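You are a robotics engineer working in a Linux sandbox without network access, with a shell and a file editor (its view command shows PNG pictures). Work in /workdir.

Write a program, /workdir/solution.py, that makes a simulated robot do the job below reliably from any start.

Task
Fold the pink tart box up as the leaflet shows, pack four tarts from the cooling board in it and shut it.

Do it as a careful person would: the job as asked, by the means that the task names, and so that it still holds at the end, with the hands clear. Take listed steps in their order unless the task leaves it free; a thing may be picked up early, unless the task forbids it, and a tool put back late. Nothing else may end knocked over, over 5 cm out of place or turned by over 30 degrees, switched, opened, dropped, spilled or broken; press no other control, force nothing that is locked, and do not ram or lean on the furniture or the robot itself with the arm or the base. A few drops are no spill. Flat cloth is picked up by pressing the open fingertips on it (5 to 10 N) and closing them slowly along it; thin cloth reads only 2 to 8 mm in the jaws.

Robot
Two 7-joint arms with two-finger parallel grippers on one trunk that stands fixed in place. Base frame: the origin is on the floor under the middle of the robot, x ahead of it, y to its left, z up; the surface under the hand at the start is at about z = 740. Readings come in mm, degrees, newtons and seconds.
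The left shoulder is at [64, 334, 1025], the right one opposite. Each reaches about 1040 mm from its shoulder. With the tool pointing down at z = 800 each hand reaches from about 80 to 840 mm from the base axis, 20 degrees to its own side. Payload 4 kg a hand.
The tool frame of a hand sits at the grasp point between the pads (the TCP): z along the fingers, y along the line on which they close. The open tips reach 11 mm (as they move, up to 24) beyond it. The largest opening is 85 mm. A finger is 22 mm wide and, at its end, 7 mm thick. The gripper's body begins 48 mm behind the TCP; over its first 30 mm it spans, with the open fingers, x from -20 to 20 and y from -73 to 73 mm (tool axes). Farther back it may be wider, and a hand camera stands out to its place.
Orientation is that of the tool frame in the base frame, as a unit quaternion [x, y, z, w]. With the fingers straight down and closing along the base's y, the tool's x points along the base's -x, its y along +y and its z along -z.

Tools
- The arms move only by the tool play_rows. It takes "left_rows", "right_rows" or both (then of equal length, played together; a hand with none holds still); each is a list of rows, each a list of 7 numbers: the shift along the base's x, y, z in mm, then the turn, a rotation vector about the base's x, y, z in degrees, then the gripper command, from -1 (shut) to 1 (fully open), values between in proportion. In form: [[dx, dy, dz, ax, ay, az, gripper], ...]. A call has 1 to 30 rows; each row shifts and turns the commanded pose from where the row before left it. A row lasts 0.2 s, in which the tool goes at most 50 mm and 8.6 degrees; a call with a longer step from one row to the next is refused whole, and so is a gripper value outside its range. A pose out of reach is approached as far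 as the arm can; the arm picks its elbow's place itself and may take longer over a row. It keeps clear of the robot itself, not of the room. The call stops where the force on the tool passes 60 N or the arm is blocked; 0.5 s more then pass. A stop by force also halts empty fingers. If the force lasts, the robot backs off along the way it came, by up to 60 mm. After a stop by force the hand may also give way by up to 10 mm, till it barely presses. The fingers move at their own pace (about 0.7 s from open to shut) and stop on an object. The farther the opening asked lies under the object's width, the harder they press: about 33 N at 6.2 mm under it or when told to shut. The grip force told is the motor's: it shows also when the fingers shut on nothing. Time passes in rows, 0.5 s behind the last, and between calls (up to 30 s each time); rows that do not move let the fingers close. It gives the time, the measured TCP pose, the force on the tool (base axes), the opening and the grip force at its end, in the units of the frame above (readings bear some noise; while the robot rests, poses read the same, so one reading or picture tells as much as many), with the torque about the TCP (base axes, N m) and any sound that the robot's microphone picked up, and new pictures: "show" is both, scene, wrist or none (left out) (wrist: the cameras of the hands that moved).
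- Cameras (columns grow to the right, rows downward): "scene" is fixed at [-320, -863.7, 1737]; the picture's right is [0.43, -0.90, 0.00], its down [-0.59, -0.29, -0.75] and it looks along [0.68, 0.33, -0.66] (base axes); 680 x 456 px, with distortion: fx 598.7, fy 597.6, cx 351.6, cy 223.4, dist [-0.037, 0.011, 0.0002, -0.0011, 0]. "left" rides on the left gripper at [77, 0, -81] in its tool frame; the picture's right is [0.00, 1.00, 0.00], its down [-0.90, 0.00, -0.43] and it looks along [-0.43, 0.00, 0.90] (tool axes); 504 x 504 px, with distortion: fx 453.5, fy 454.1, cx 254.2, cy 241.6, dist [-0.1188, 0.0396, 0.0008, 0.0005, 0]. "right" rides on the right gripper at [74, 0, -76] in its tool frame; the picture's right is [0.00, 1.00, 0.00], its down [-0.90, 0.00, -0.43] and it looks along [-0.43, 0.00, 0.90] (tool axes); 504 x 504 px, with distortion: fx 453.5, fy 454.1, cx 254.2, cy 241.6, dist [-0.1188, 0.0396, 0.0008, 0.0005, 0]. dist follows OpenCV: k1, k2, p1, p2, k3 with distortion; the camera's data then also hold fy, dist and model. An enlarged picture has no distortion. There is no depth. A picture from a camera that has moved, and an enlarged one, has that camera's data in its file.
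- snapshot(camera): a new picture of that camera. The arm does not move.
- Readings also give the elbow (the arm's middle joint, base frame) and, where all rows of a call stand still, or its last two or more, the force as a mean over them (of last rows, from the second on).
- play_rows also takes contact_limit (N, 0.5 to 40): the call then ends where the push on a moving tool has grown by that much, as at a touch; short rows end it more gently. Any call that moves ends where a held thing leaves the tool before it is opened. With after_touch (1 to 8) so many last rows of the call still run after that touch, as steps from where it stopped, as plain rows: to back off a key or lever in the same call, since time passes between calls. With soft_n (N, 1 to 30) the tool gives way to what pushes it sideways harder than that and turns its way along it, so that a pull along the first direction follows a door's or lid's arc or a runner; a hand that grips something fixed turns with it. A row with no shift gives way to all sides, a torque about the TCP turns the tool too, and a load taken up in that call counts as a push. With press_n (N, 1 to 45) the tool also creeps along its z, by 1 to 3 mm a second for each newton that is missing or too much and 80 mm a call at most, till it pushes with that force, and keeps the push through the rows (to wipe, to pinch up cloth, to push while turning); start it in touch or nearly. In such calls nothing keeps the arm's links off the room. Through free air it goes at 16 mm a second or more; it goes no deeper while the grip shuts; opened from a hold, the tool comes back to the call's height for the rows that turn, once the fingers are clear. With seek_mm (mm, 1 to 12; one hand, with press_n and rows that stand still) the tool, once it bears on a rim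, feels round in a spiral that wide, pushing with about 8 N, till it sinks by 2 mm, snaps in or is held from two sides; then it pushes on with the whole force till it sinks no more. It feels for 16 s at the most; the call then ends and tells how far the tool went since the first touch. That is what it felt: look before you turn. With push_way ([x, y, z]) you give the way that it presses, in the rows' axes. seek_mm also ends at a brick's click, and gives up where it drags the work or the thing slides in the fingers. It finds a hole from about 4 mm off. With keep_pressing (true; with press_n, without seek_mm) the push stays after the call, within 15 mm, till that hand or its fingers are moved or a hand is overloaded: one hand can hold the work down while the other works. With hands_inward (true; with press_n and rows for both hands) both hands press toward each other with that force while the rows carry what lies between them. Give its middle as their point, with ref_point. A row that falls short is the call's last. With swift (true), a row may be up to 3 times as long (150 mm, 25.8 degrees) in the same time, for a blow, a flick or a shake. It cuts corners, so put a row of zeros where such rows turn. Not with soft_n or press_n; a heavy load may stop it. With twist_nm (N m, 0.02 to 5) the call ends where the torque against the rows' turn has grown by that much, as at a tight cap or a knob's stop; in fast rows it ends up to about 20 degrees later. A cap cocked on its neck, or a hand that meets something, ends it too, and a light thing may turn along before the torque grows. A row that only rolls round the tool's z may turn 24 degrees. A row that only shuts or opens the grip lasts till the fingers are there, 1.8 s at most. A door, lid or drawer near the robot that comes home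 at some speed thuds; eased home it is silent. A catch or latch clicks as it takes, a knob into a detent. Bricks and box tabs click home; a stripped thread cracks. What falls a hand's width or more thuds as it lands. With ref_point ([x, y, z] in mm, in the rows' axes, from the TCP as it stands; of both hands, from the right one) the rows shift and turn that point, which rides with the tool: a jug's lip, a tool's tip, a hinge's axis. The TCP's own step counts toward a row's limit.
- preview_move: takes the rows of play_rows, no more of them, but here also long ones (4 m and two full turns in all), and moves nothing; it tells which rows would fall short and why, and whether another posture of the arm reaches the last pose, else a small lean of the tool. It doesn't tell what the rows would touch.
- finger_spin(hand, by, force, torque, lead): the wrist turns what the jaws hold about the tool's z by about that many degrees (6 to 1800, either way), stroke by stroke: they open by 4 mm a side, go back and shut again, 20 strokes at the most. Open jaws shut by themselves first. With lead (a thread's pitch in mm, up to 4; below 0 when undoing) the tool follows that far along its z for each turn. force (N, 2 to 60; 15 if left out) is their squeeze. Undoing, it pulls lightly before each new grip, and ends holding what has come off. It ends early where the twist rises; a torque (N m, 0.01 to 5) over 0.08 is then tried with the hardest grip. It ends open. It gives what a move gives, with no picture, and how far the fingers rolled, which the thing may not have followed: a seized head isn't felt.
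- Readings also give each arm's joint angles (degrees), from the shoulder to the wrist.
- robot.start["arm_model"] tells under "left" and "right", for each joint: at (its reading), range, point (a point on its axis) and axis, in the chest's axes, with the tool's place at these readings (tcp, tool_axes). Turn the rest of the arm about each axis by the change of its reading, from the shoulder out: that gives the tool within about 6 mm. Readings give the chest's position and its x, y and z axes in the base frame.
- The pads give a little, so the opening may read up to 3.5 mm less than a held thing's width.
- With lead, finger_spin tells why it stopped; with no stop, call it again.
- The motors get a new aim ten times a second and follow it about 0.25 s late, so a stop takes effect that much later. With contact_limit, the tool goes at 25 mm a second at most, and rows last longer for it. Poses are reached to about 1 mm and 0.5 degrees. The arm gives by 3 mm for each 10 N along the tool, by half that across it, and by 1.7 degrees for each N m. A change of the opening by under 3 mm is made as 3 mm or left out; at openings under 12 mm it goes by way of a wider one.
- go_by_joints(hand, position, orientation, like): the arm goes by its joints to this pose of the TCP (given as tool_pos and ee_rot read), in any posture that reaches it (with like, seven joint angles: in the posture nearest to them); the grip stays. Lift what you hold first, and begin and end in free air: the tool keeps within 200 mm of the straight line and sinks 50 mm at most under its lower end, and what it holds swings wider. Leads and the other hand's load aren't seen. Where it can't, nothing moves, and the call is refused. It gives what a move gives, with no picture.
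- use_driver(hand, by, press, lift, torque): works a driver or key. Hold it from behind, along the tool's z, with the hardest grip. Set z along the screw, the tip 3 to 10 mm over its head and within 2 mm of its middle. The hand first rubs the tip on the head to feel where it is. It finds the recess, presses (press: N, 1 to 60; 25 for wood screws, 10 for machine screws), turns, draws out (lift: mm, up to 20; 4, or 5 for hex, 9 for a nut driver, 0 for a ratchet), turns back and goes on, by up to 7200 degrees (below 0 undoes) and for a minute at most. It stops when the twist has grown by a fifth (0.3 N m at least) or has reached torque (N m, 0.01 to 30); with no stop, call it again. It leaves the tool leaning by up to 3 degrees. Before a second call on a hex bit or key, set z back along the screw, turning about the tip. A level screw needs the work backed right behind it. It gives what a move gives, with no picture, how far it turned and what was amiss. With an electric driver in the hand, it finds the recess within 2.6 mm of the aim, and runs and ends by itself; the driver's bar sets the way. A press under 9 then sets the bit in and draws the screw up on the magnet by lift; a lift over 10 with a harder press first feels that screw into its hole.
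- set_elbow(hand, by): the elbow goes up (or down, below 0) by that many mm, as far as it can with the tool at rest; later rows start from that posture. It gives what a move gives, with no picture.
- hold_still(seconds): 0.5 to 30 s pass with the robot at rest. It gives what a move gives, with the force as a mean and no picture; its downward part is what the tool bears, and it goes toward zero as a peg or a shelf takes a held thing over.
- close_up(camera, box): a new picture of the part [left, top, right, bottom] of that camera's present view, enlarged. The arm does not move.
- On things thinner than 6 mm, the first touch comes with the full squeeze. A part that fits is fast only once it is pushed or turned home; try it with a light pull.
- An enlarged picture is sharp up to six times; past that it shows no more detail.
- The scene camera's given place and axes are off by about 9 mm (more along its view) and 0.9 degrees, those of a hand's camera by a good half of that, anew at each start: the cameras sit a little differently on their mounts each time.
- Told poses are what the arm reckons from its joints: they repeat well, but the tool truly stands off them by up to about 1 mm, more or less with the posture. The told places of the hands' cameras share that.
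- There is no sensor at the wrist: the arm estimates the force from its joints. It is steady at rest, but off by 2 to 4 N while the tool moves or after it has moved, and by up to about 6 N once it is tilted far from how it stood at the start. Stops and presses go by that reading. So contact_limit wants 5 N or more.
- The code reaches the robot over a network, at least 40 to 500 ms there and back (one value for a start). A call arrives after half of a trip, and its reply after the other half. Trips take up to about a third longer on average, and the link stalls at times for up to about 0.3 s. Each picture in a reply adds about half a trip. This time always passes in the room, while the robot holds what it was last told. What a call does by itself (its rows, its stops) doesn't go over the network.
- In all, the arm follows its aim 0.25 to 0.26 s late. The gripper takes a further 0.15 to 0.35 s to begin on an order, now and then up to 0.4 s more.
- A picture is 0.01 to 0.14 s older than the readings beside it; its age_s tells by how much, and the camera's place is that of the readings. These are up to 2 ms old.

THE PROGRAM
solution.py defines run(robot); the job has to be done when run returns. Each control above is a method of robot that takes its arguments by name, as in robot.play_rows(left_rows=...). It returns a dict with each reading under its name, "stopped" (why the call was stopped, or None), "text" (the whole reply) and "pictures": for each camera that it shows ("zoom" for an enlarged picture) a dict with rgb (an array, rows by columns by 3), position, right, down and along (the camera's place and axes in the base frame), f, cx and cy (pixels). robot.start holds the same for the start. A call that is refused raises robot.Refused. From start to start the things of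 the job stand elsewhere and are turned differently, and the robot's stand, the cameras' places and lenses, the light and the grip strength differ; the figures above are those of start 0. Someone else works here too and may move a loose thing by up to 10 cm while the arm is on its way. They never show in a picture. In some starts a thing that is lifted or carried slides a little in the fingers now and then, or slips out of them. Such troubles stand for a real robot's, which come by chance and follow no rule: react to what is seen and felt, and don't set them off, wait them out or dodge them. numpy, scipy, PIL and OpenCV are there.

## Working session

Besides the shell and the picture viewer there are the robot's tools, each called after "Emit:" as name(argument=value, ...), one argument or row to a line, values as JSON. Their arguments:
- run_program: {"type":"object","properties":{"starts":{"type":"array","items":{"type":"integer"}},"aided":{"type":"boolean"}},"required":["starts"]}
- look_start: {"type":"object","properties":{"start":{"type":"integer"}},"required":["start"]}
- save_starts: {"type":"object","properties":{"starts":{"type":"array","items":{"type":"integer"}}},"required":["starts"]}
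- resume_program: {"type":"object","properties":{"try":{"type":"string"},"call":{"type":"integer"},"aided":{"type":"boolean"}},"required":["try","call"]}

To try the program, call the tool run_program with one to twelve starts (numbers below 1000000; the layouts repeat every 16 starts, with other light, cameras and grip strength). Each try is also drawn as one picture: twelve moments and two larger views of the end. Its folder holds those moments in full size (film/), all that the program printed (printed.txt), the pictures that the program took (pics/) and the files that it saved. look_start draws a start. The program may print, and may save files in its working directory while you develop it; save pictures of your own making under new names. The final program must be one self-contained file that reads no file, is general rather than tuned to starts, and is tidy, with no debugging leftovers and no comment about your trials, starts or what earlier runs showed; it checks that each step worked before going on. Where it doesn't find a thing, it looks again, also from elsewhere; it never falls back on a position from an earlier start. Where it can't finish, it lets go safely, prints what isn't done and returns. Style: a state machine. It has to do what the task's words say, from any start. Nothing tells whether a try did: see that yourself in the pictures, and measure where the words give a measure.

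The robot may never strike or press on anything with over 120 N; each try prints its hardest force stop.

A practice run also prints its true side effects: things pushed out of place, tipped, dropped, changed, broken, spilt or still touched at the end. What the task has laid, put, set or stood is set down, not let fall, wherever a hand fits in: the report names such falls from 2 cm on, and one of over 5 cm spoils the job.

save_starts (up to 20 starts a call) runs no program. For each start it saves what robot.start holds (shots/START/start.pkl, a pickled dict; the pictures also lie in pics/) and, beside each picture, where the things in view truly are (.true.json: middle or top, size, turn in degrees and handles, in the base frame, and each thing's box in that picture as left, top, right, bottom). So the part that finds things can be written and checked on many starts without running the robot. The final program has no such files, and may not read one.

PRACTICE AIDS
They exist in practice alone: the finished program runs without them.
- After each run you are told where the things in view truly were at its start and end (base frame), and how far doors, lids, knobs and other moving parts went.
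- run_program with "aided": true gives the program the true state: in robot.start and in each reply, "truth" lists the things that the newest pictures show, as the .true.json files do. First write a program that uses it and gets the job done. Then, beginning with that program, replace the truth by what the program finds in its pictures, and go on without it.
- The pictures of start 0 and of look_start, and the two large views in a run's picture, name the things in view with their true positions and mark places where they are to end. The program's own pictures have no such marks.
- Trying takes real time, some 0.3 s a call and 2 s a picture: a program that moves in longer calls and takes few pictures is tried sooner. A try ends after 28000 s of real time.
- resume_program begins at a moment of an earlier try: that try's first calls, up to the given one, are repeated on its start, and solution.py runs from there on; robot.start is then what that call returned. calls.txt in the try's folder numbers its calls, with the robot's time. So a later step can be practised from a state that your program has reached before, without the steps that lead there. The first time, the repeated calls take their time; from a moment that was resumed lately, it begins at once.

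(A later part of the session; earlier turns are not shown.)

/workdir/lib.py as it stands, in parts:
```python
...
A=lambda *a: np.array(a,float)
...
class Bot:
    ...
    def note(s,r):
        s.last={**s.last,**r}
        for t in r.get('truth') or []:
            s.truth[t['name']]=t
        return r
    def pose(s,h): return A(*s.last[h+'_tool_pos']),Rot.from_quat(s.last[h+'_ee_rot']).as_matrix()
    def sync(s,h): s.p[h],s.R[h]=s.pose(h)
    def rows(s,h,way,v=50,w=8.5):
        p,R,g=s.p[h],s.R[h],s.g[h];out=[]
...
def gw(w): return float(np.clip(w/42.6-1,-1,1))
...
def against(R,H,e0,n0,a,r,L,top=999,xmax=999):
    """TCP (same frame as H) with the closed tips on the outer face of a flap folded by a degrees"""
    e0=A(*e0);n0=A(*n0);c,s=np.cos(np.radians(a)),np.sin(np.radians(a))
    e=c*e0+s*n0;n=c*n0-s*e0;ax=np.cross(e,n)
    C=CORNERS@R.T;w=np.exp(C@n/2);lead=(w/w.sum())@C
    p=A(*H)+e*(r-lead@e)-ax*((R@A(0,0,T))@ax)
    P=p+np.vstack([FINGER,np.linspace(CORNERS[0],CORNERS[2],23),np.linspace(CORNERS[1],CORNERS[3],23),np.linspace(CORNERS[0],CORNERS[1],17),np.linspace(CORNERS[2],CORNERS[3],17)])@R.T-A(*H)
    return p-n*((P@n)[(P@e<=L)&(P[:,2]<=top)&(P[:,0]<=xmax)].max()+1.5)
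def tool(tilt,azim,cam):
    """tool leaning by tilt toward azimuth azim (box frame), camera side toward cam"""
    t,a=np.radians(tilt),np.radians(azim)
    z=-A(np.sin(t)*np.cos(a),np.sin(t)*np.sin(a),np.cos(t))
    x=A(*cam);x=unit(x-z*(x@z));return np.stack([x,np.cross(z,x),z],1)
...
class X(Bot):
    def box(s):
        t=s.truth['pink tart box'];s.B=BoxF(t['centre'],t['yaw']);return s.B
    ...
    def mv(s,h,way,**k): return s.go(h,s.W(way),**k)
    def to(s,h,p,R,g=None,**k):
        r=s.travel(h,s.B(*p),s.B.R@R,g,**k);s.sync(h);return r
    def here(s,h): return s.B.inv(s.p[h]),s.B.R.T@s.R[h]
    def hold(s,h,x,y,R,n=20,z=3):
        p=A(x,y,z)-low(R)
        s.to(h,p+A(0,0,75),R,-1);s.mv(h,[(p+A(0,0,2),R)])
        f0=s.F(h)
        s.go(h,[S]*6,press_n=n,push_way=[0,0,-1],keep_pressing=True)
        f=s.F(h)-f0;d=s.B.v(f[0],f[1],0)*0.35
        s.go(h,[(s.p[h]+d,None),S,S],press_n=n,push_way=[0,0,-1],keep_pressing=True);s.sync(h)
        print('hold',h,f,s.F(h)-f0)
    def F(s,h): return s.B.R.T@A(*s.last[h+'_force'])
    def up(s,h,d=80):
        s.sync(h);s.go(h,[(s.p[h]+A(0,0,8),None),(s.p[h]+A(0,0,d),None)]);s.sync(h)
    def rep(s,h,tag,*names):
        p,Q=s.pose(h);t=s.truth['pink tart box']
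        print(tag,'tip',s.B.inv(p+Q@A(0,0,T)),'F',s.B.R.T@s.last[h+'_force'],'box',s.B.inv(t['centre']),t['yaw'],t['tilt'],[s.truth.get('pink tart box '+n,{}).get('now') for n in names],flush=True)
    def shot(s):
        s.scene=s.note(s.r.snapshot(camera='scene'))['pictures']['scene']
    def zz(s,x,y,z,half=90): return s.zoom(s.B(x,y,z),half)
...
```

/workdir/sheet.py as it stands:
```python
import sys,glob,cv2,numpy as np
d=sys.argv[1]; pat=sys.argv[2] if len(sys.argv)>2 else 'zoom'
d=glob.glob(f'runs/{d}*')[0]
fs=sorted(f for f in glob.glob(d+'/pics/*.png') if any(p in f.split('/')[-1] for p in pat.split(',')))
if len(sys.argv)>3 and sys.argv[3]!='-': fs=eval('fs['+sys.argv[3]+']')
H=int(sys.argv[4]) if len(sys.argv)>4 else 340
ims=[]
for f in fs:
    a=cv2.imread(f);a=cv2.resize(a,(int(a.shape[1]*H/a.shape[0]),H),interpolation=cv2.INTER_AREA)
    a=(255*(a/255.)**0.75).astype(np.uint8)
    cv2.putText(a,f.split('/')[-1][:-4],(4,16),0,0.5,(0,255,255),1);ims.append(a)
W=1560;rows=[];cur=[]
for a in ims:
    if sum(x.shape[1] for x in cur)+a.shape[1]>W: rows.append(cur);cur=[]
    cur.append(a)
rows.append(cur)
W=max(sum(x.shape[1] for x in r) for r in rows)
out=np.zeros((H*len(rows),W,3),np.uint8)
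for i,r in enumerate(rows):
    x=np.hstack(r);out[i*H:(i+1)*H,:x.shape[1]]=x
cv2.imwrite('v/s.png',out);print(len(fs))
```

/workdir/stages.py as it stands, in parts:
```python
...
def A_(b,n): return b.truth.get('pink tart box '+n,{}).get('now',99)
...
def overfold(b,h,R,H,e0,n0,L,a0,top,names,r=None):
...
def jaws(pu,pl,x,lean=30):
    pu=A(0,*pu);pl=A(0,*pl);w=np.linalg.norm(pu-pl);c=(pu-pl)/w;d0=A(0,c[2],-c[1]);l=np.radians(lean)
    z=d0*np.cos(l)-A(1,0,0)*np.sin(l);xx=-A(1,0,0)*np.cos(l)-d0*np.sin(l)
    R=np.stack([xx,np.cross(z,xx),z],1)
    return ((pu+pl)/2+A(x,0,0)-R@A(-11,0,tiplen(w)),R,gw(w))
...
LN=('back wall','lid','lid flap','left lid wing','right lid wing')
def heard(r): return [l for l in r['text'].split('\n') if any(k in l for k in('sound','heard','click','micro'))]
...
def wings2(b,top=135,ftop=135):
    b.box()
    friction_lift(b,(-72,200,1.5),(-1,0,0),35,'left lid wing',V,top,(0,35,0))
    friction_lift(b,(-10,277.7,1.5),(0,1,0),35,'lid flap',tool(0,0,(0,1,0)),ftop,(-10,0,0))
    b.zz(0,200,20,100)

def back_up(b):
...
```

View /workdir/v/s.png

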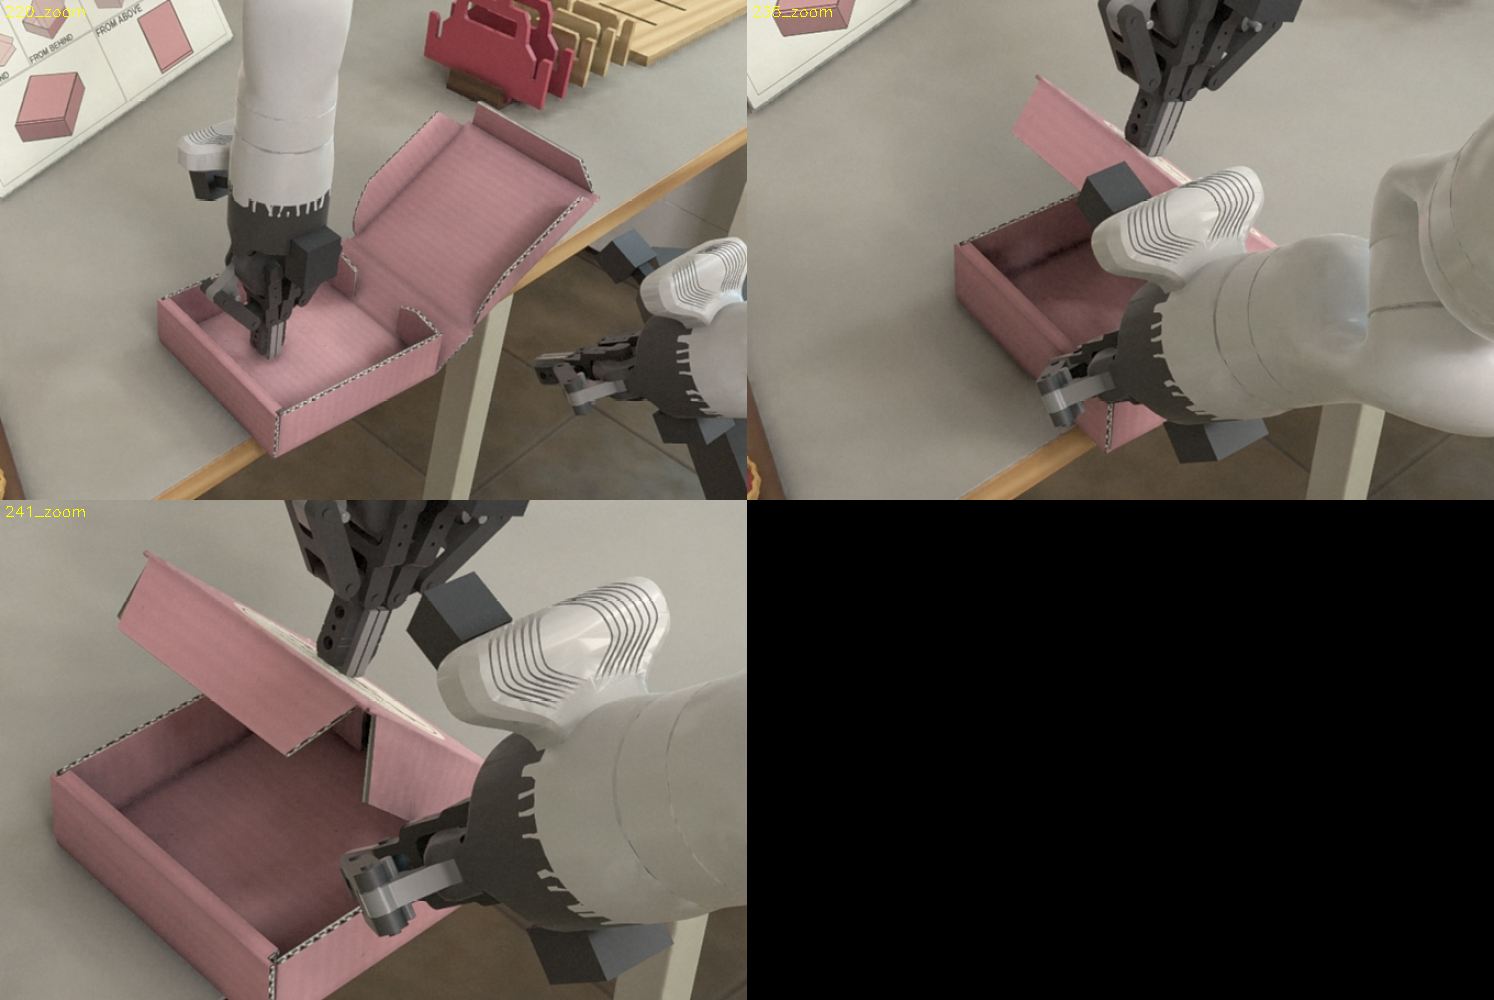

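View /workdir/v/leaf.png

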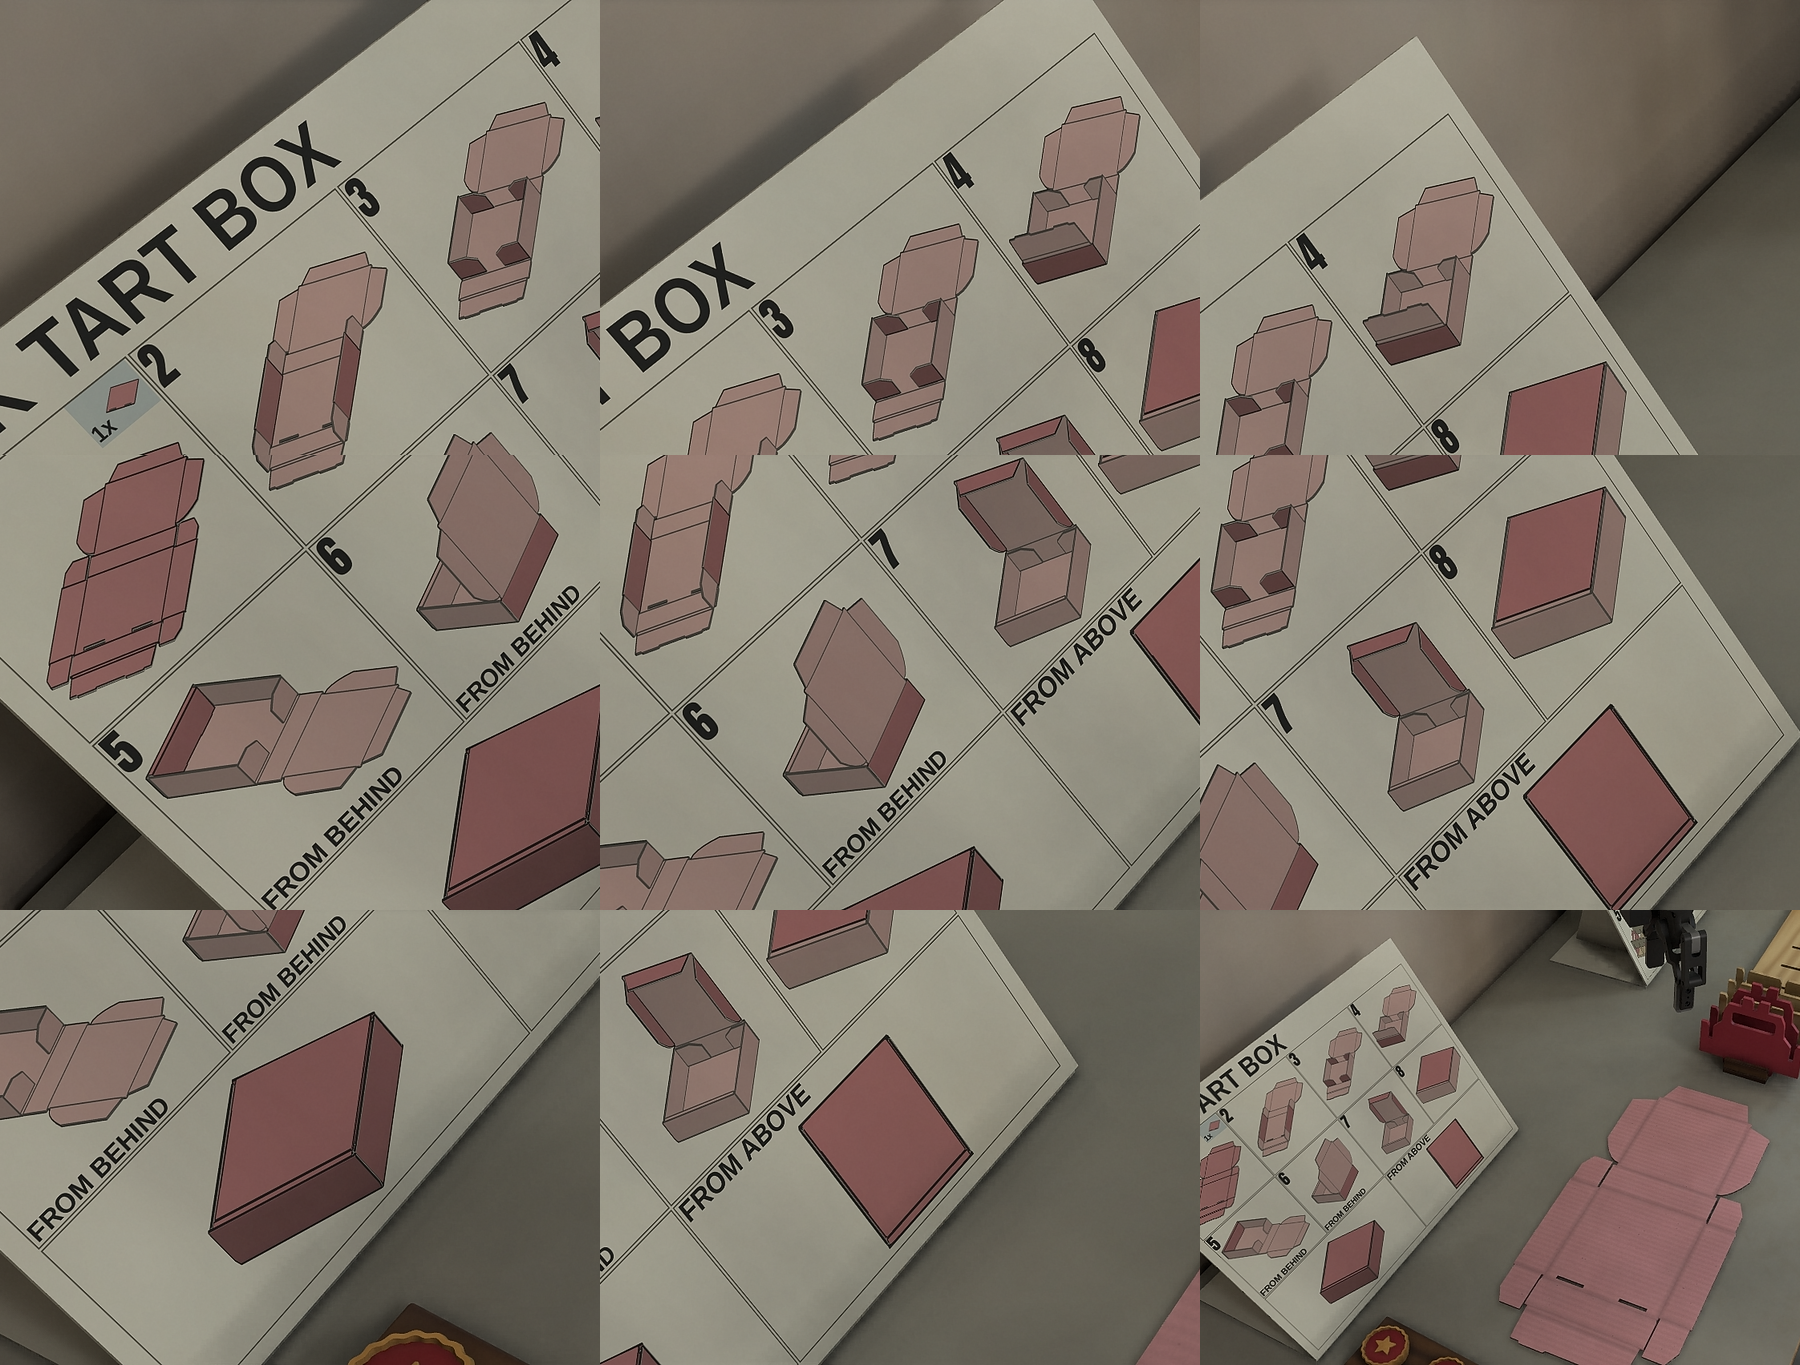

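```bash
cd /workdir && cat >> stages.py <<'EOF'
def recrease(b,top=170):
    b.box();h='right'
    for H,e0,name,R in (((-10,277.7,1.5),(0,1,0),'lid flap',tool(0,0,(0,1,0))),((-72,235,1.5),(-1,0,0),'left lid wing',V)):
        at=lambda a:against(R,H,e0,(0,0,1),a,26,35)
        b.to(h,at(60)+A(0,0,50),R,-1);b.mv(h,[(at(60),R)])
        p=overfold(b,h,R,H,e0,(0,0,1),35,75,top,(name,),r=26)
        b.mv(h,[(p+A(*e0)*25+A(0,0,50),R)]);b.rep(h,'rest',*LN)
    b.up('left',80);b.mv('left',[((150,170,130),None)])
    b.box();b.hold('right',-20,225,V,28);b.box()
    h='left';R=tool(50,0,(0,0,1));H=(72,195,1.5)
    at=lambda a:against(R,H,(1,0,0),(0,0,1),a,26,35)
    b.to(h,at(60)+A(30,0,50),R,-1);b.mv(h,[(at(60),R)])
    p=overfold(b,h,R,H,(1,0,0),(0,0,1),35,75,top,('right lid wing',),r=26)
    b.mv(h,[(p+A(40,0,80),R)]);b.rep(h,'rest',*LN);b.zz(0,200,20,100)
EOF
cat > solution.py <<'EOF'
import sys
sys.path.insert(0,'/workdir')
from stages import *
def run(robot):
    b=X(robot);b.shot();recrease(b)
EOF
```

```text
(no output)
```

Emit:
resume_program(
  try="030_start4",
  call=160,
  aided=true,
)

```text
start 4: the program ran to its end; ended at 358 s after 41 calls; force stops 0; side effects: tart box lid is still touched; picture: runs/032_start4/film.png
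truly, at the start (base frame, mm): pink tart box middle [597.0, -400.0, 741.0], turned 146.0 degrees; tart middle [779.0, -252.0, 759.0], turned -81.0 degrees; pink tart box inside top [596.0, -401.0, 743.0], turned 146.0 degrees; tart middle [815.0, -327.0, 759.0], turned -44.0 degrees; tart middle [743.0, -177.0, 759.0], turned -118.0 degrees; tart middle [707.0, -102.0, 759.0], turned -155.0 degrees; pink tart box lid middle [484.0, -566.0, 741.0], turned to 0.0 degrees (shut 90.0, open 0.0); pink tart box left lid wing middle [556.0, -618.0, 741.0], turned to 0.0 degrees (shut 90.0, open 0.0); pink tart box lid flap middle [431.0, -643.0, 741.0], turned to 0.0 degrees (shut 90.0, open 0.0); pink tart box right lid wing middle [409.0, -519.0, 741.0], turned to 0.0 degrees (shut 90.0, open 0.0); pink tart box back wall middle [539.0, -485.0, 741.0], turned to -0.0 degrees (shut 90.0, open 0.0); pink tart box left back ear middle [621.0, -540.0, 741.0], turned to 0.0 degrees (shut 90.0, open 0.0); pink tart box right back ear middle [459.0, -430.0, 741.0], turned to 0.0 degrees (shut 90.0, open 0.0); crate end middle [287.0, -731.0, 810.0], turned -135.0 degrees; tart box leaflet middle [754.0, -706.0, 873.0], turned -119.0 degrees; pink tart box left side middle [679.0, -455.0, 741.0], turned to 0.0 degrees (shut 90.0, open 0.0)
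truly, at the end (base frame, mm): pink tart box middle [472.0, -288.0, 742.0], turned 132.0 degrees; tart middle [779.0, -252.0, 759.0], turned -81.0 degrees; pink tart box inside top [471.0, -289.0, 743.0], turned 132.0 degrees; tart middle [815.0, -327.0, 759.0], turned -44.0 degrees; tart middle [743.0, -177.0, 759.0], turned -118.0 degrees; tart middle [707.0, -102.0, 759.0], turned -155.0 degrees; pink tart box lid middle [322.0, -422.0, 741.0], turned to 0.0 degrees (shut 90.0, open 0.0); pink tart box left lid wing middle [366.0, -475.0, 758.0], turned to 100.5 degrees (shut 90.0, open 0.0); pink tart box lid flap middle [267.0, -471.0, 758.0], turned to 99.5 degrees (shut 90.0, open 0.0); pink tart box right lid wing middle [274.0, -372.0, 758.0], turned to 100.0 degrees (shut 90.0, open 0.0); pink tart box back wall middle [395.0, -356.0, 741.0], turned to -0.1 degrees (shut 90.0, open 0.0); pink tart box left back ear middle [446.0, -381.0, 763.0], turned to 81.0 degrees (shut 90.0, open 0.0); pink tart box right back ear middle [374.0, -304.0, 763.0], turned to 75.5 degrees (shut 90.0, open 0.0); pink tart box right side middle [421.0, -231.0, 763.0], turned to 90.0 degrees (shut 90.0, open 0.0); pink tart box left side middle [523.0, -345.0, 763.0], turned to 90.1 degrees (shut 90.0, open 0.0); crate end middle [287.0, -731.0, 810.0], turned -135.0 degrees
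truly, parts that move: pink tart box lid turns from 90 (shut) to 0 (open) degrees: 0 at the start, 0 to 0.3 on the way, 0 at the end; pink tart box left lid wing turns from 90 (shut) to 0 (open) degrees: 0 at the start, 0 to 170.3 on the way, 100.5 at the end; pink tart box lid flap turns from 90 (shut) to 0 (open) degrees: 0 at the start, 0 to 168.8 on the way, 99.5 at the end; pink tart box right lid wing turns from 90 (shut) to 0 (open) degrees: 0 at the start, 0 to 169.9 on the way, 100 at the end; pink tart box back wall turns from 90 (shut) to 0 (open) degrees: -0 at the start, -0.2 to -0 on the way, -0.1 at the end; pink tart box left back ear turns from 90 (shut) to 0 (open) degrees: 0 at the start, 0 to 81.1 on the way, 81 at the end; pink tart box right back ear turns from 90 (shut) to 0 (open) degrees: 0 at the start, 0 to 75.5 on the way, 75.5 at the end; pink tart box left side turns from 90 (shut) to 0 (open) degrees: 0 at the start, 0 to 90.2 on the way, 90.1 at the end
f=4.0 felt 170.1 tip [ -9.7 260.3   8. ] F [-1.6  2.1  3.9] box [0. 0. 2.] 132.0 0 [168.5]
f=3.8 felt 170.4 tip [-10.5 260.1   7.9] F [-0.6  1.4  3.9] box [0. 0. 2.] 132.0 0 [168.8]
f=3.3 felt 170.4 tip [-10.5 260.1   7.9] F [-1.   1.2  3.8] box [0. 0. 2.] 132.0 0 [168.8]
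f=2.7 felt 170.4 tip [-10.5 260.1   7.9] F [-1.1  1.2  3.8] box [0. 0. 2.] 132.0 0 [168.8]
f=2.1 felt 170.4 tip [-10.6 260.1   7.9] F [-1.1  1.2  3.8] box [0. 0. 2.] 132.0 0 [168.8]
f=1.6 felt 168.9 tip [-10.4 260.4   8.6] F [-2.4  1.1  2.5] box [0. 0. 2.] 132.0 0 [167.0]
rest tip [ -9.9 310.5  78. ] F [ 0.2 -0.1  0.8] box [0. 0. 2.] 132.0 0 [-0.2, 0.2, 99.5, 78.3, 77.6]
f=4.0 felt 168.5 tip [-56.7 234.6   8.5] F [-3.  -0.7  2.8] box [0. 0. 2.] 132.0 0 [167.7]
f=6.3 felt 171.0 tip [-55.1 234.5   7.5] F [-3.1  0.4  2.2] box [0. 0. 2.] 132.0 0 [170.3]
f=4.8 felt 171.2 tip [-55.1 234.5   7.4] F [-3.2  0.3  2.5] box [0. 0. 2.] 132.0 0 [170.3]
f=3.0 felt 169.2 tip [-54.9 234.5   8.4] F [-2.6 -1.7  2.4] box [0. 0. 2.] 132.0 0 [168.1]
f=4.2 felt 169.4 tip [-54.9 234.5   8.3] F [-2.5 -1.6  2.3] box [-0.7  0.7  2. ] 132.0 0 [168.2]
f=5.1 felt 170.8 tip [-54.9 234.6   7.6] F [-3.3 -0.1  2.4] box [-0.7  0.7  2. ] 132.0 0 [169.3]
rest tip [-104.9  234.7   78.1] F [-1.9 -0.7  0. ] box [-0.7  0.7  2. ] 132.0 0 [-0.2, 0.2, 99.5, 100.6, 77.6]
hold right [ 1.1  1.1 26.9] [ 0.6 -0.5 26.7]
f=4.0 felt 164.7 tip [ 40.  196.7  18.4] F [ 2.9 -0.8  2. ] box [0. 0. 2.] 132.0 0 [164.0]
f=12.0 felt 171.5 tip [ 39.  196.7  15.4] F [ 3.2 -0.8  2. ] box [0. 0. 2.] 132.0 0 [169.9]
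f=9.8 felt 171.5 tip [ 39.  196.6  15.4] F [ 3.  -0.9  1.8] box [0. 0. 2.] 132.0 0 [169.9]
f=7.5 felt 171.3 tip [ 38.9 196.6  15.6] F [ 1.9 -0.7  1.3] box [0. 0. 2.] 132.0 0 [169.8]
f=5.6 felt 169.1 tip [ 39.2 196.1  16.5] F [ 1.8 -1.   1. ] box [0. 0. 2.] 132.0 0 [168.3]
f=7.0 felt 169.1 tip [ 39.1 196.1  16.5] F [ 1.6 -0.8  0.9] box [0. 0. 2.] 132.0 0 [168.3]
rest tip [117.2 194.9  98.6] F [-1.  -0.6 -3. ] box [0. 0. 2.] 132.0 0 [-0.1, 0.0, 99.5, 100.5, 100.0]
```

```bash
cd /workdir && cat >> stages.py <<'EOF'
def close2(b):
    b.box();b.up('right',170);b.mv('right',[((-100,60,260),None)])
    h='left';p,R,_=jaws((-60,22),(-96,22),46,45)
    b.mv(h,[((170,0,130),None)])
    b.to(h,p-R[:,2]*60,R,gw(36));b.mv(h,[(p,R),(None,None,-1),S]);b.rep(h,'pinch',*LN);print(b.last['left_width'])
    b.box();h='right';R=tool(20,90,(-1,0,0))
    a0=A_(b,'back wall')
    at1=lambda a:against(R,(0,81.6,1.5),(0,1,0),(0,0,1),a,178,198)
    at2=lambda a:against(R,(0,81.6,44.6),(0,0,1),(0,-1,0),a,np.interp(a,[0,80],[135,125]),155)
    b.to(h,at1(a0)+A(0,20,110),R,-1);b.mv(h,[(at1(a0)+A(0,20,0),R)])
    for a1 in(60,90):
        b.mv(h,[(at1(a),R) for a in np.linspace(a0,a1,7)],v=20);b.rep(h,a1,*LN);a0=a1
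    a0=0
    for a1 in(35,50,56):
        b.mv(h,[(at2(a),R) for a in np.linspace(a0,a1,4)],v=15);b.rep(h,a1,*LN);a0=a1
        assert abs(b.F(h)[2])<9
    b.zz(0,0,60,100)
    b.mv('left',[(None,None,gw(30)),S,S,(p-b.here('left')[1][:,2]*110,None)]);b.rep(h,'free',*LN)
    for a1 in(65,72,76,80,84,88,92,95):
        r=b.mv(h,[(at2(a),R) for a in np.linspace(a0,a1,3)[1:]]+[S,S],v=10);b.rep(h,a1,*LN);a0=a1;print(heard(r))
        if abs(b.F(h)[2])>14:break
    b.zz(0,0,40,80)
    b.note(b.r.hold_still(seconds=6));b.rep(h,'held',*LN)
    for dz in (4,10,25,60):
        r=b.mv(h,[(at2(a0)+A(0,0,dz),R),S,S,S]);b.rep(h,f'up {dz}',*LN);print(heard(r))
    b.note(b.r.hold_still(seconds=6));b.rep(h,'later',*LN);b.zz(0,0,40,80)
EOF
cat > solution.py <<'EOF'
import sys
sys.path.insert(0,'/workdir')
from stages import *
def run(robot):
    b=X(robot);b.shot();back_up(b);close2(b)
EOF
tail -2 runs/032*/calls.txt
```

```text
200 358.1 s play_rows
201 358.3 s close_up
```

Emit:
resume_program(
  try="032_start4",
  call=201,
  aided=true,
)

```text
start 4: the program ran to its end; ended at 441 s after 46 calls; force stops 1, the hardest at 60 N; side effects: tart box lid is still touched; picture: runs/033_start4/film.png
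truly, at the start (base frame, mm): pink tart box middle [597.0, -400.0, 741.0], turned 146.0 degrees; tart middle [779.0, -252.0, 759.0], turned -81.0 degrees; pink tart box inside top [596.0, -401.0, 743.0], turned 146.0 degrees; tart middle [815.0, -327.0, 759.0], turned -44.0 degrees; tart middle [743.0, -177.0, 759.0], turned -118.0 degrees; tart middle [707.0, -102.0, 759.0], turned -155.0 degrees; pink tart box lid middle [484.0, -566.0, 741.0], turned to 0.0 degrees (shut 90.0, open 0.0); pink tart box left lid wing middle [556.0, -618.0, 741.0], turned to 0.0 degrees (shut 90.0, open 0.0); pink tart box lid flap middle [431.0, -643.0, 741.0], turned to 0.0 degrees (shut 90.0, open 0.0); pink tart box right lid wing middle [409.0, -519.0, 741.0], turned to 0.0 degrees (shut 90.0, open 0.0); pink tart box back wall middle [539.0, -485.0, 741.0], turned to -0.0 degrees (shut 90.0, open 0.0); pink tart box left back ear middle [621.0, -540.0, 741.0], turned to 0.0 degrees (shut 90.0, open 0.0); pink tart box right back ear middle [459.0, -430.0, 741.0], turned to 0.0 degrees (shut 90.0, open 0.0); crate end middle [287.0, -731.0, 810.0], turned -135.0 degrees; tart box leaflet middle [754.0, -706.0, 873.0], turned -119.0 degrees; pink tart box left side middle [679.0, -455.0, 741.0], turned to 0.0 degrees (shut 90.0, open 0.0)
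truly, at the end (base frame, mm): pink tart box middle [511.0, -268.0, 741.0], turned 128.0 degrees; tart middle [779.0, -252.0, 759.0], turned -81.0 degrees; pink tart box inside top [510.0, -269.0, 743.0], turned 128.0 degrees; tart middle [815.0, -327.0, 759.0], turned -44.0 degrees; tart middle [743.0, -177.0, 759.0], turned -118.0 degrees; tart middle [707.0, -102.0, 759.0], turned -155.0 degrees; pink tart box lid flap middle [557.0, -232.0, 829.0], turned to 99.3 degrees (shut 90.0, open 0.0); pink tart box lid middle [499.0, -277.0, 815.0], turned to 72.4 degrees (shut 90.0, open 0.0); pink tart box wall top middle [573.0, -219.0, 785.0], turned to 81.4 degrees (shut 90.0, open 0.0); pink tart box left lid wing middle [549.0, -326.0, 801.0], turned to 100.4 degrees (shut 90.0, open 0.0); pink tart box right lid wing middle [463.0, -217.0, 801.0], turned to 99.8 degrees (shut 90.0, open 0.0); pink tart box inner wall middle [570.0, -222.0, 764.0], turned to 97.6 degrees (shut 90.0, open 0.0); pink tart box front wall middle [576.0, -217.0, 763.0], turned to 89.4 degrees (shut 90.0, open 0.0); pink tart box right front ear middle [542.0, -180.0, 763.0], turned to 89.5 degrees (shut 90.0, open 0.0); pink tart box left front ear middle [604.0, -258.0, 763.0], turned to 89.5 degrees (shut 90.0, open 0.0); pink tart box right side middle [464.0, -207.0, 763.0], turned to 89.4 degrees (shut 90.0, open 0.0)
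truly, parts that move: pink tart box lid turns from 90 (shut) to 0 (open) degrees: 0 at the start, -2.6 to 92.1 on the way, 72.4 at the end; pink tart box left lid wing turns from 90 (shut) to 0 (open) degrees: 0 at the start, 0 to 170.3 on the way, 100.4 at the end; pink tart box lid flap turns from 90 (shut) to 0 (open) degrees: 0 at the start, 0 to 168.8 on the way, 99.3 at the end; pink tart box right lid wing turns from 90 (shut) to 0 (open) degrees: 0 at the start, 0 to 169.9 on the way, 99.8 at the end; pink tart box back wall turns from 90 (shut) to 0 (open) degrees: -0 at the start, -0.2 to 65.3 on the way, 27.7 at the end; pink tart box left back ear turns from 90 (shut) to 0 (open) degrees: 0 at the start, 0 to 87.2 on the way, 81.3 at the end; pink tart box right back ear turns from 90 (shut) to 0 (open) degrees: 0 at the start, 0 to 87.1 on the way, 81.4 at the end; pink tart box left side turns from 90 (shut) to 0 (open) degrees: 0 at the start, 0 to 90.2 on the way, 89.4 at the end
   2. ] 128.0 0 [65.2, 2.3, 99.5, 100.5, 99.9]
rest tip [119.3 136.9   5.8] F [-1.7 -0.8 -4.5] box [-10.5 -29.6   1. ] 128.0 0 [27.8, 2.3, 99.5, 100.5, 99.9]
pinch tip [ 37.8 -78.2  29.1] F [-0.5 -0.8 -1.7] box [0.6 0.8 2. ] 128.0 0 [27.7, -0.2, 99.4, 100.4, 99.9]
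9.6
60 tip [  0.2 183.7 149.2] F [-1.4  0.6 -0.8] box [-0.6 -0.8  2. ] 128.0 0 [27.7, 4.4, 99.3, 100.4, 99.9]
90 tip [  0.2  90.3 176.7] F [-2.3  2.3  0.3] box [-1.4 -0.2  2. ] 128.0 0 [27.7, 9.0, 99.3, 100.4, 99.9]
35 tip [  0.4  14.6 150.4] F [-1.1  1.2 -0.9] box [-0.6 -0.8  2. ] 128.0 0 [27.7, 32.7, 99.3, 100.4, 99.8]
50 tip [ -0.   -9.4 126.5] F [-1.5  0.9  3.2] box [-1.4 -0.2  1. ] 128.0 0 [27.7, 48.2, 99.3, 100.4, 99.8]
56 tip [ -0.1 -18.2 115.9] F [-2.3  0.4  2.1] box [-1.4 -0.2  1. ] 128.0 0 [27.7, 54.3, 99.3, 100.4, 99.8]
free tip [ -0.1 -18.2 116.2] F [-2.4  0.1  1.6] box [-1.1 -3.   1. ] 128.0 0 [27.7, 53.7, 99.3, 100.4, 99.8]
65 tip [  0.  -30.8  99.7] F [-1.8 -0.1  1.2] box [-0.5 -7.2  1. ] 128.0 0 [27.7, 62.2, 99.3, 100.4, 99.8]
[]
72 tip [  0.3 -39.1  85.4] F [-1.7 -1.3  4.3] box [ -0.2 -10.    1. ] 128.0 0 [27.7, 69.4, 99.3, 100.4, 99.8]
[]
76 tip [  0.  -43.   78.5] F [-2.3 -0.1  2.3] box [ -0.  -11.4   1. ] 128.0 0 [27.7, 73.1, 99.3, 100.4, 99.8]
[]
80 tip [  0.3 -45.7  70.5] F [-1.1 -0.3  1.2] box [ -0.6 -12.2   1. ] 128.0 0 [27.7, 77.3, 99.3, 100.4, 99.8]
[]
84 tip [ -0.2 -48.3  61.9] F [-1.5 -0.8  2.3] box [ -0.5 -13.6   1. ] 128.0 0 [27.7, 81.7, 99.3, 100.4, 99.8]
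[]
88 tip [  0.1 -49.9  53.8] F [-1.8 -2.1  1.6] box [ -0.5 -13.6   1. ] 128.0 0 [27.7, 85.9, 99.3, 100.4, 99.8]
[]
92 tip [  0.  -50.5  45.2] F [-3.  -2.1  2.7] box [ -0.5 -13.6   1. ] 128.0 0 [27.7, 90.3, 99.3, 100.4, 99.8]
[]
95 tip [  0.2 -50.4  40.8] F [-2.4 -0.5  8.6] box [ -0.5 -13.6   1. ] 128.0 0 [27.7, 92.1, 99.4, 100.4, 99.8]
[]
held tip [  0.  -50.5  40.8] F [-2.5 -0.7  8.5] box [ -1.1 -14.4   1. ] 128.0 0 [27.7, 92.1, 99.9, 100.4, 99.8]
up 4 tip [  0.3 -50.5  42.2] F [-3.8 -0.7  1.9] box [ -0.5 -13.6   1. ] 128.0 0 [27.7, 92.0, 99.4, 100.4, 99.8]
[]
up 10 tip [  0.2 -50.4  48.3] F [-2.9 -0.4 -0.4] box [ -0.5 -13.6   1. ] 128.0 0 [27.7, 89.5, 99.4, 100.4, 99.8]
[]
up 25 tip [ -0.1 -50.1  63.3] F [-1.7  0.7 -0.2] box [ -0.5 -13.6   1. ] 128.0 0 [27.7, 85.5, 99.4, 100.4, 99.8]
[]
up 60 tip [ -0.2 -50.6  98.7] F [-2.5 -0.9 -0.4] box [ -0.5 -13.6   1. ] 128.0 0 [27.7, 72.3, 99.3, 100.4, 99.8]
[]
later tip [ -0.1 -50.5  98.5] F [-2.5 -0.8 -0.5] box [ -0.5 -13.6   1. ] 128.0 0 [27.7, 72.4, 99.3, 100.4, 99.8]
```

```bash
cd /workdir && head -8 runs/033*/printed.txt; python3 sheet.py 033 zoom -5: 340
```

```text
hold right [ 3.4  3.9 27.1] [ 2.7  3.  28.2]
under tip [ 63.1 110.9 -32.5] F [-0.9 -1.2 -3.2] box [0. 0. 1.] 132.0 0 [0.1, -0.1, 99.5, 100.5, 100.0]
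peak tip [53.1 90.5 40.1] F [ 0.5 -0.7 -3.2] box [ -9.2 -26.7   2. ] 128.0 0 [65.2, 2.3, 99.5, 100.5, 99.9]
rest tip [119.3 136.9   5.8] F [-1.7 -0.8 -4.5] box [-10.5 -29.6   1. ] 128.0 0 [27.8, 2.3, 99.5, 100.5, 99.9]
pinch tip [ 37.8 -78.2  29.1] F [-0.5 -0.8 -1.7] box [0.6 0.8 2. ] 128.0 0 [27.7, -0.2, 99.4, 100.4, 99.9]
9.6
60 tip [  0.2 183.7 149.2] F [-1.4  0.6 -0.8] box [-0.6 -0.8  2. ] 128.0 0 [27.7, 4.4, 99.3, 100.4, 99.9]
90 tip [  0.2  90.3 176.7] F [-2.3  2.3  0.3] box [-1.4 -0.2  2. ] 128.0 0 [27.7, 9.0, 99.3, 100.4, 99.9]
5
```

View /workdir/v/s.png

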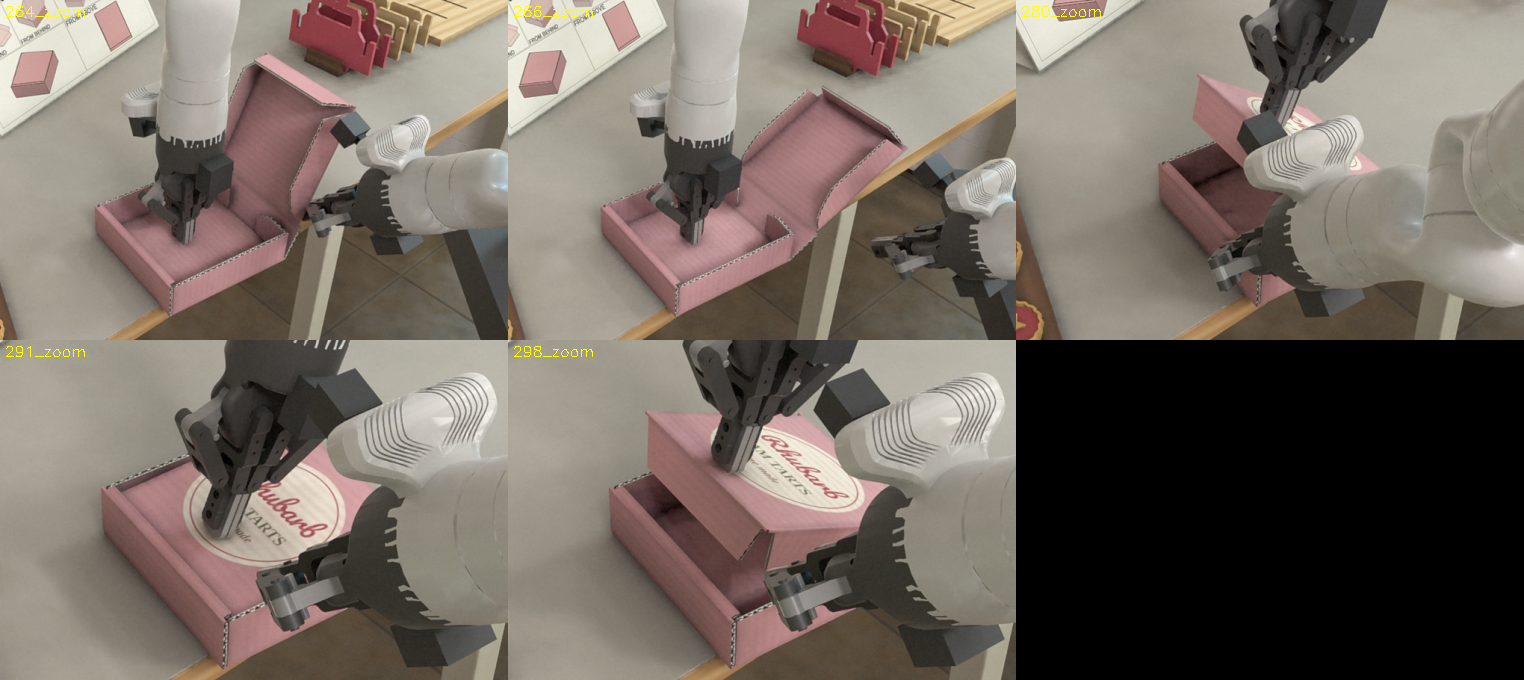

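```bash
cd /workdir
sed -n '200,250p' runs/033*/calls.txt; grep -n -i "stop\|short" runs/033*/printed.txt; python3 - <<'EOF'
import json
t=json.load(open('/workdir/shots/4/pics/000_scene.true.json'))
L=t if isinstance(t,list) else t.get('things',t)
for x in L:
    if any(k in x['name'] for k in('flap','tart box inside')) or x['name'] in('tart','pink tart box'): print(x)
EOF
```

```text
200 358.1 s play_rows
201 358.3 s close_up
202 358.5 s snapshot
203 360.0 s play_rows
204 361.2 s play_rows
205 362.2 s play_rows
206 364.5 s play_rows
207 366.5 s play_rows
208 367.5 s play_rows
209 369.3 s play_rows
210 370.5 s play_rows
211 372.3 s play_rows
212 374.4 s play_rows
213 378.2 s play_rows
214 382.7 s hold_still
215 382.8 s close_up
216 384.3 s play_rows
217 384.4 s close_up
218 386.1 s play_rows
219 388.0 s play_rows
220 389.6 s play_rows
221 390.8 s play_rows
222 393.2 s play_rows
223 396.0 s play_rows
224 397.2 s play_rows
225 400.0 s play_rows
226 402.1 s play_rows
227 404.1 s play_rows
228 405.5 s play_rows
229 407.1 s play_rows
230 407.2 s close_up
231 410.2 s play_rows
232 412.0 s play_rows
233 413.4 s play_rows
234 414.8 s play_rows
235 416.2 s play_rows
236 417.7 s play_rows
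237 419.1 s play_rows
238 420.5 s play_rows
239 421.9 s play_rows
240 422.1 s close_up
241 428.8 s hold_still
242 430.2 s play_rows
243 431.6 s play_rows
244 433.1 s play_rows
245 434.5 s play_rows
246 441.1 s hold_still
247 441.2 s close_up
{'name': 'pink tart box', 'centre': [597.0, -400.0, 741.0], 'size': [153.0, 163.0, 3.0], 'yaw': 146.0, 'tilt': 0, 'foot_top_z': [740.0, 743.0], 'box': [296, 218, 425, 298]}
{'name': 'tart', 'centre': [779.0, -252.0, 759.0], 'size': [53.0, 53.0, 18.0], 'yaw': -81.0, 'tilt': 0, 'foot_top_z': [750.0, 768.0], 'box': [215, 281, 250, 312]}
{'name': 'pink tart box inside', 'top': [596.0, -401.0, 743.0], 'size': [126.0, 126.0], 'yaw': 146.0}
{'name': 'tart', 'centre': [815.0, -327.0, 759.0], 'size': [53.0, 53.0, 18.0], 'yaw': -44.0, 'tilt': 0, 'foot_top_z': [750.0, 768.0], 'box': [208, 251, 240, 278]}
{'name': 'tart', 'centre': [743.0, -177.0, 759.0], 'size': [53.0, 53.0, 18.0], 'yaw': -118.0, 'tilt': 0, 'foot_top_z': [750.0, 768.0], 'box': [224, 317, 261, 350]}
{'name': 'tart', 'centre': [707.0, -102.0, 759.0], 'size': [53.0, 53.0, 18.0], 'yaw': -155.0, 'tilt': 0, 'foot_top_z': [750.0, 768.0], 'box': [234, 357, 274, 395]}
{'name': 'pink tart box lid flap', 'centre': [431.0, -643.0, 741.0], 'handles': [[426.0, -652.0, 741.0]], 'moves': 'turns', 'axis': [-0.83, 0.56, 0.0], 'pivot': [441.0, -629.0, 741.0], 'now': 0.0, 'shut_open': [90.0, 0.0], 'box': [423, 173, 483, 201]}
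```

```bash
cd /workdir && python3 - <<'EOF'
s=open('lib.py').read()
s=s.replace("""        s.last={**s.last,**r}
""","""        s.last={**s.last,**r}
        with open('log.txt','a') as f: f.write('--\\n'+'\\n'.join(l[:200] for l in str(r.get('text','')).split('\\n') if not l.startswith(('truth','chest')))[:1500]+'\\n')
""")
open('lib.py','w').write(s)
EOF
cat >> stages.py <<'EOF'
def wings3(b,top=162,ftop=115):
    wings2(b,top,ftop)
    b.up('left',80);b.mv('left',[((150,170,130),None)])
    b.box();b.hold('right',-20,225,V,28);b.box()
    h='left';R=tool(50,0,(0,0,1));H=(72,195,1.5)
    at=lambda a:against(R,H,(1,0,0),(0,0,1),a,26,35)
    b.to(h,at(60)+A(30,0,50),R,-1);b.mv(h,[(at(60),R)])
    p=overfold(b,h,R,H,(1,0,0),(0,0,1),35,75,top,('right lid wing',),r=26)
    b.mv(h,[(p+A(40,0,80),R)]);b.rep(h,'rest',*LN)
def back_up2(b):
    b.box();b.up('right',110);b.mv('left',[((150,200,130),None)])
    b.box();b.hold('right',-20,-25,V,28);b.box()
    h='left';R=tool(50,0,(0,0,1))
    def at(a):
        x=np.interp(a,[15,40],[70,55])
        return against(R,(x,81.6,1.5),(0,1,0),(0,0,1),a,130,200,xmax=72-x)
    b.to(h,at(0)+A(70,0,70),R,-1);b.mv(h,[(at(-3)+A(50,0,0),R),(at(-3),R)]);b.rep(h,'under',*LN)
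    b.mv(h,[(at(a),R) for a in np.linspace(0,93,13)],v=20);b.note(b.r.hold_still(seconds=5));b.rep(h,'peak',*LN);b.zz(0,80,80,130)
    b.mv(h,[(at(a),R) for a in (80,65,50,35,20)]+[(at(20)+A(60,10,0),R)],v=30);b.sync(h);b.rep(h,'rest',*LN);b.zz(0,80,80,130)
    b.up('right',170);b.mv('right',[((-100,60,260),None)])
EOF
cat > solution.py <<'EOF'
import sys
sys.path.insert(0,'/workdir')
from stages import *
def run(robot):
    b=X(robot);b.shot();wings3(b);back_up2(b)
EOF
```

```text
(no output)
```

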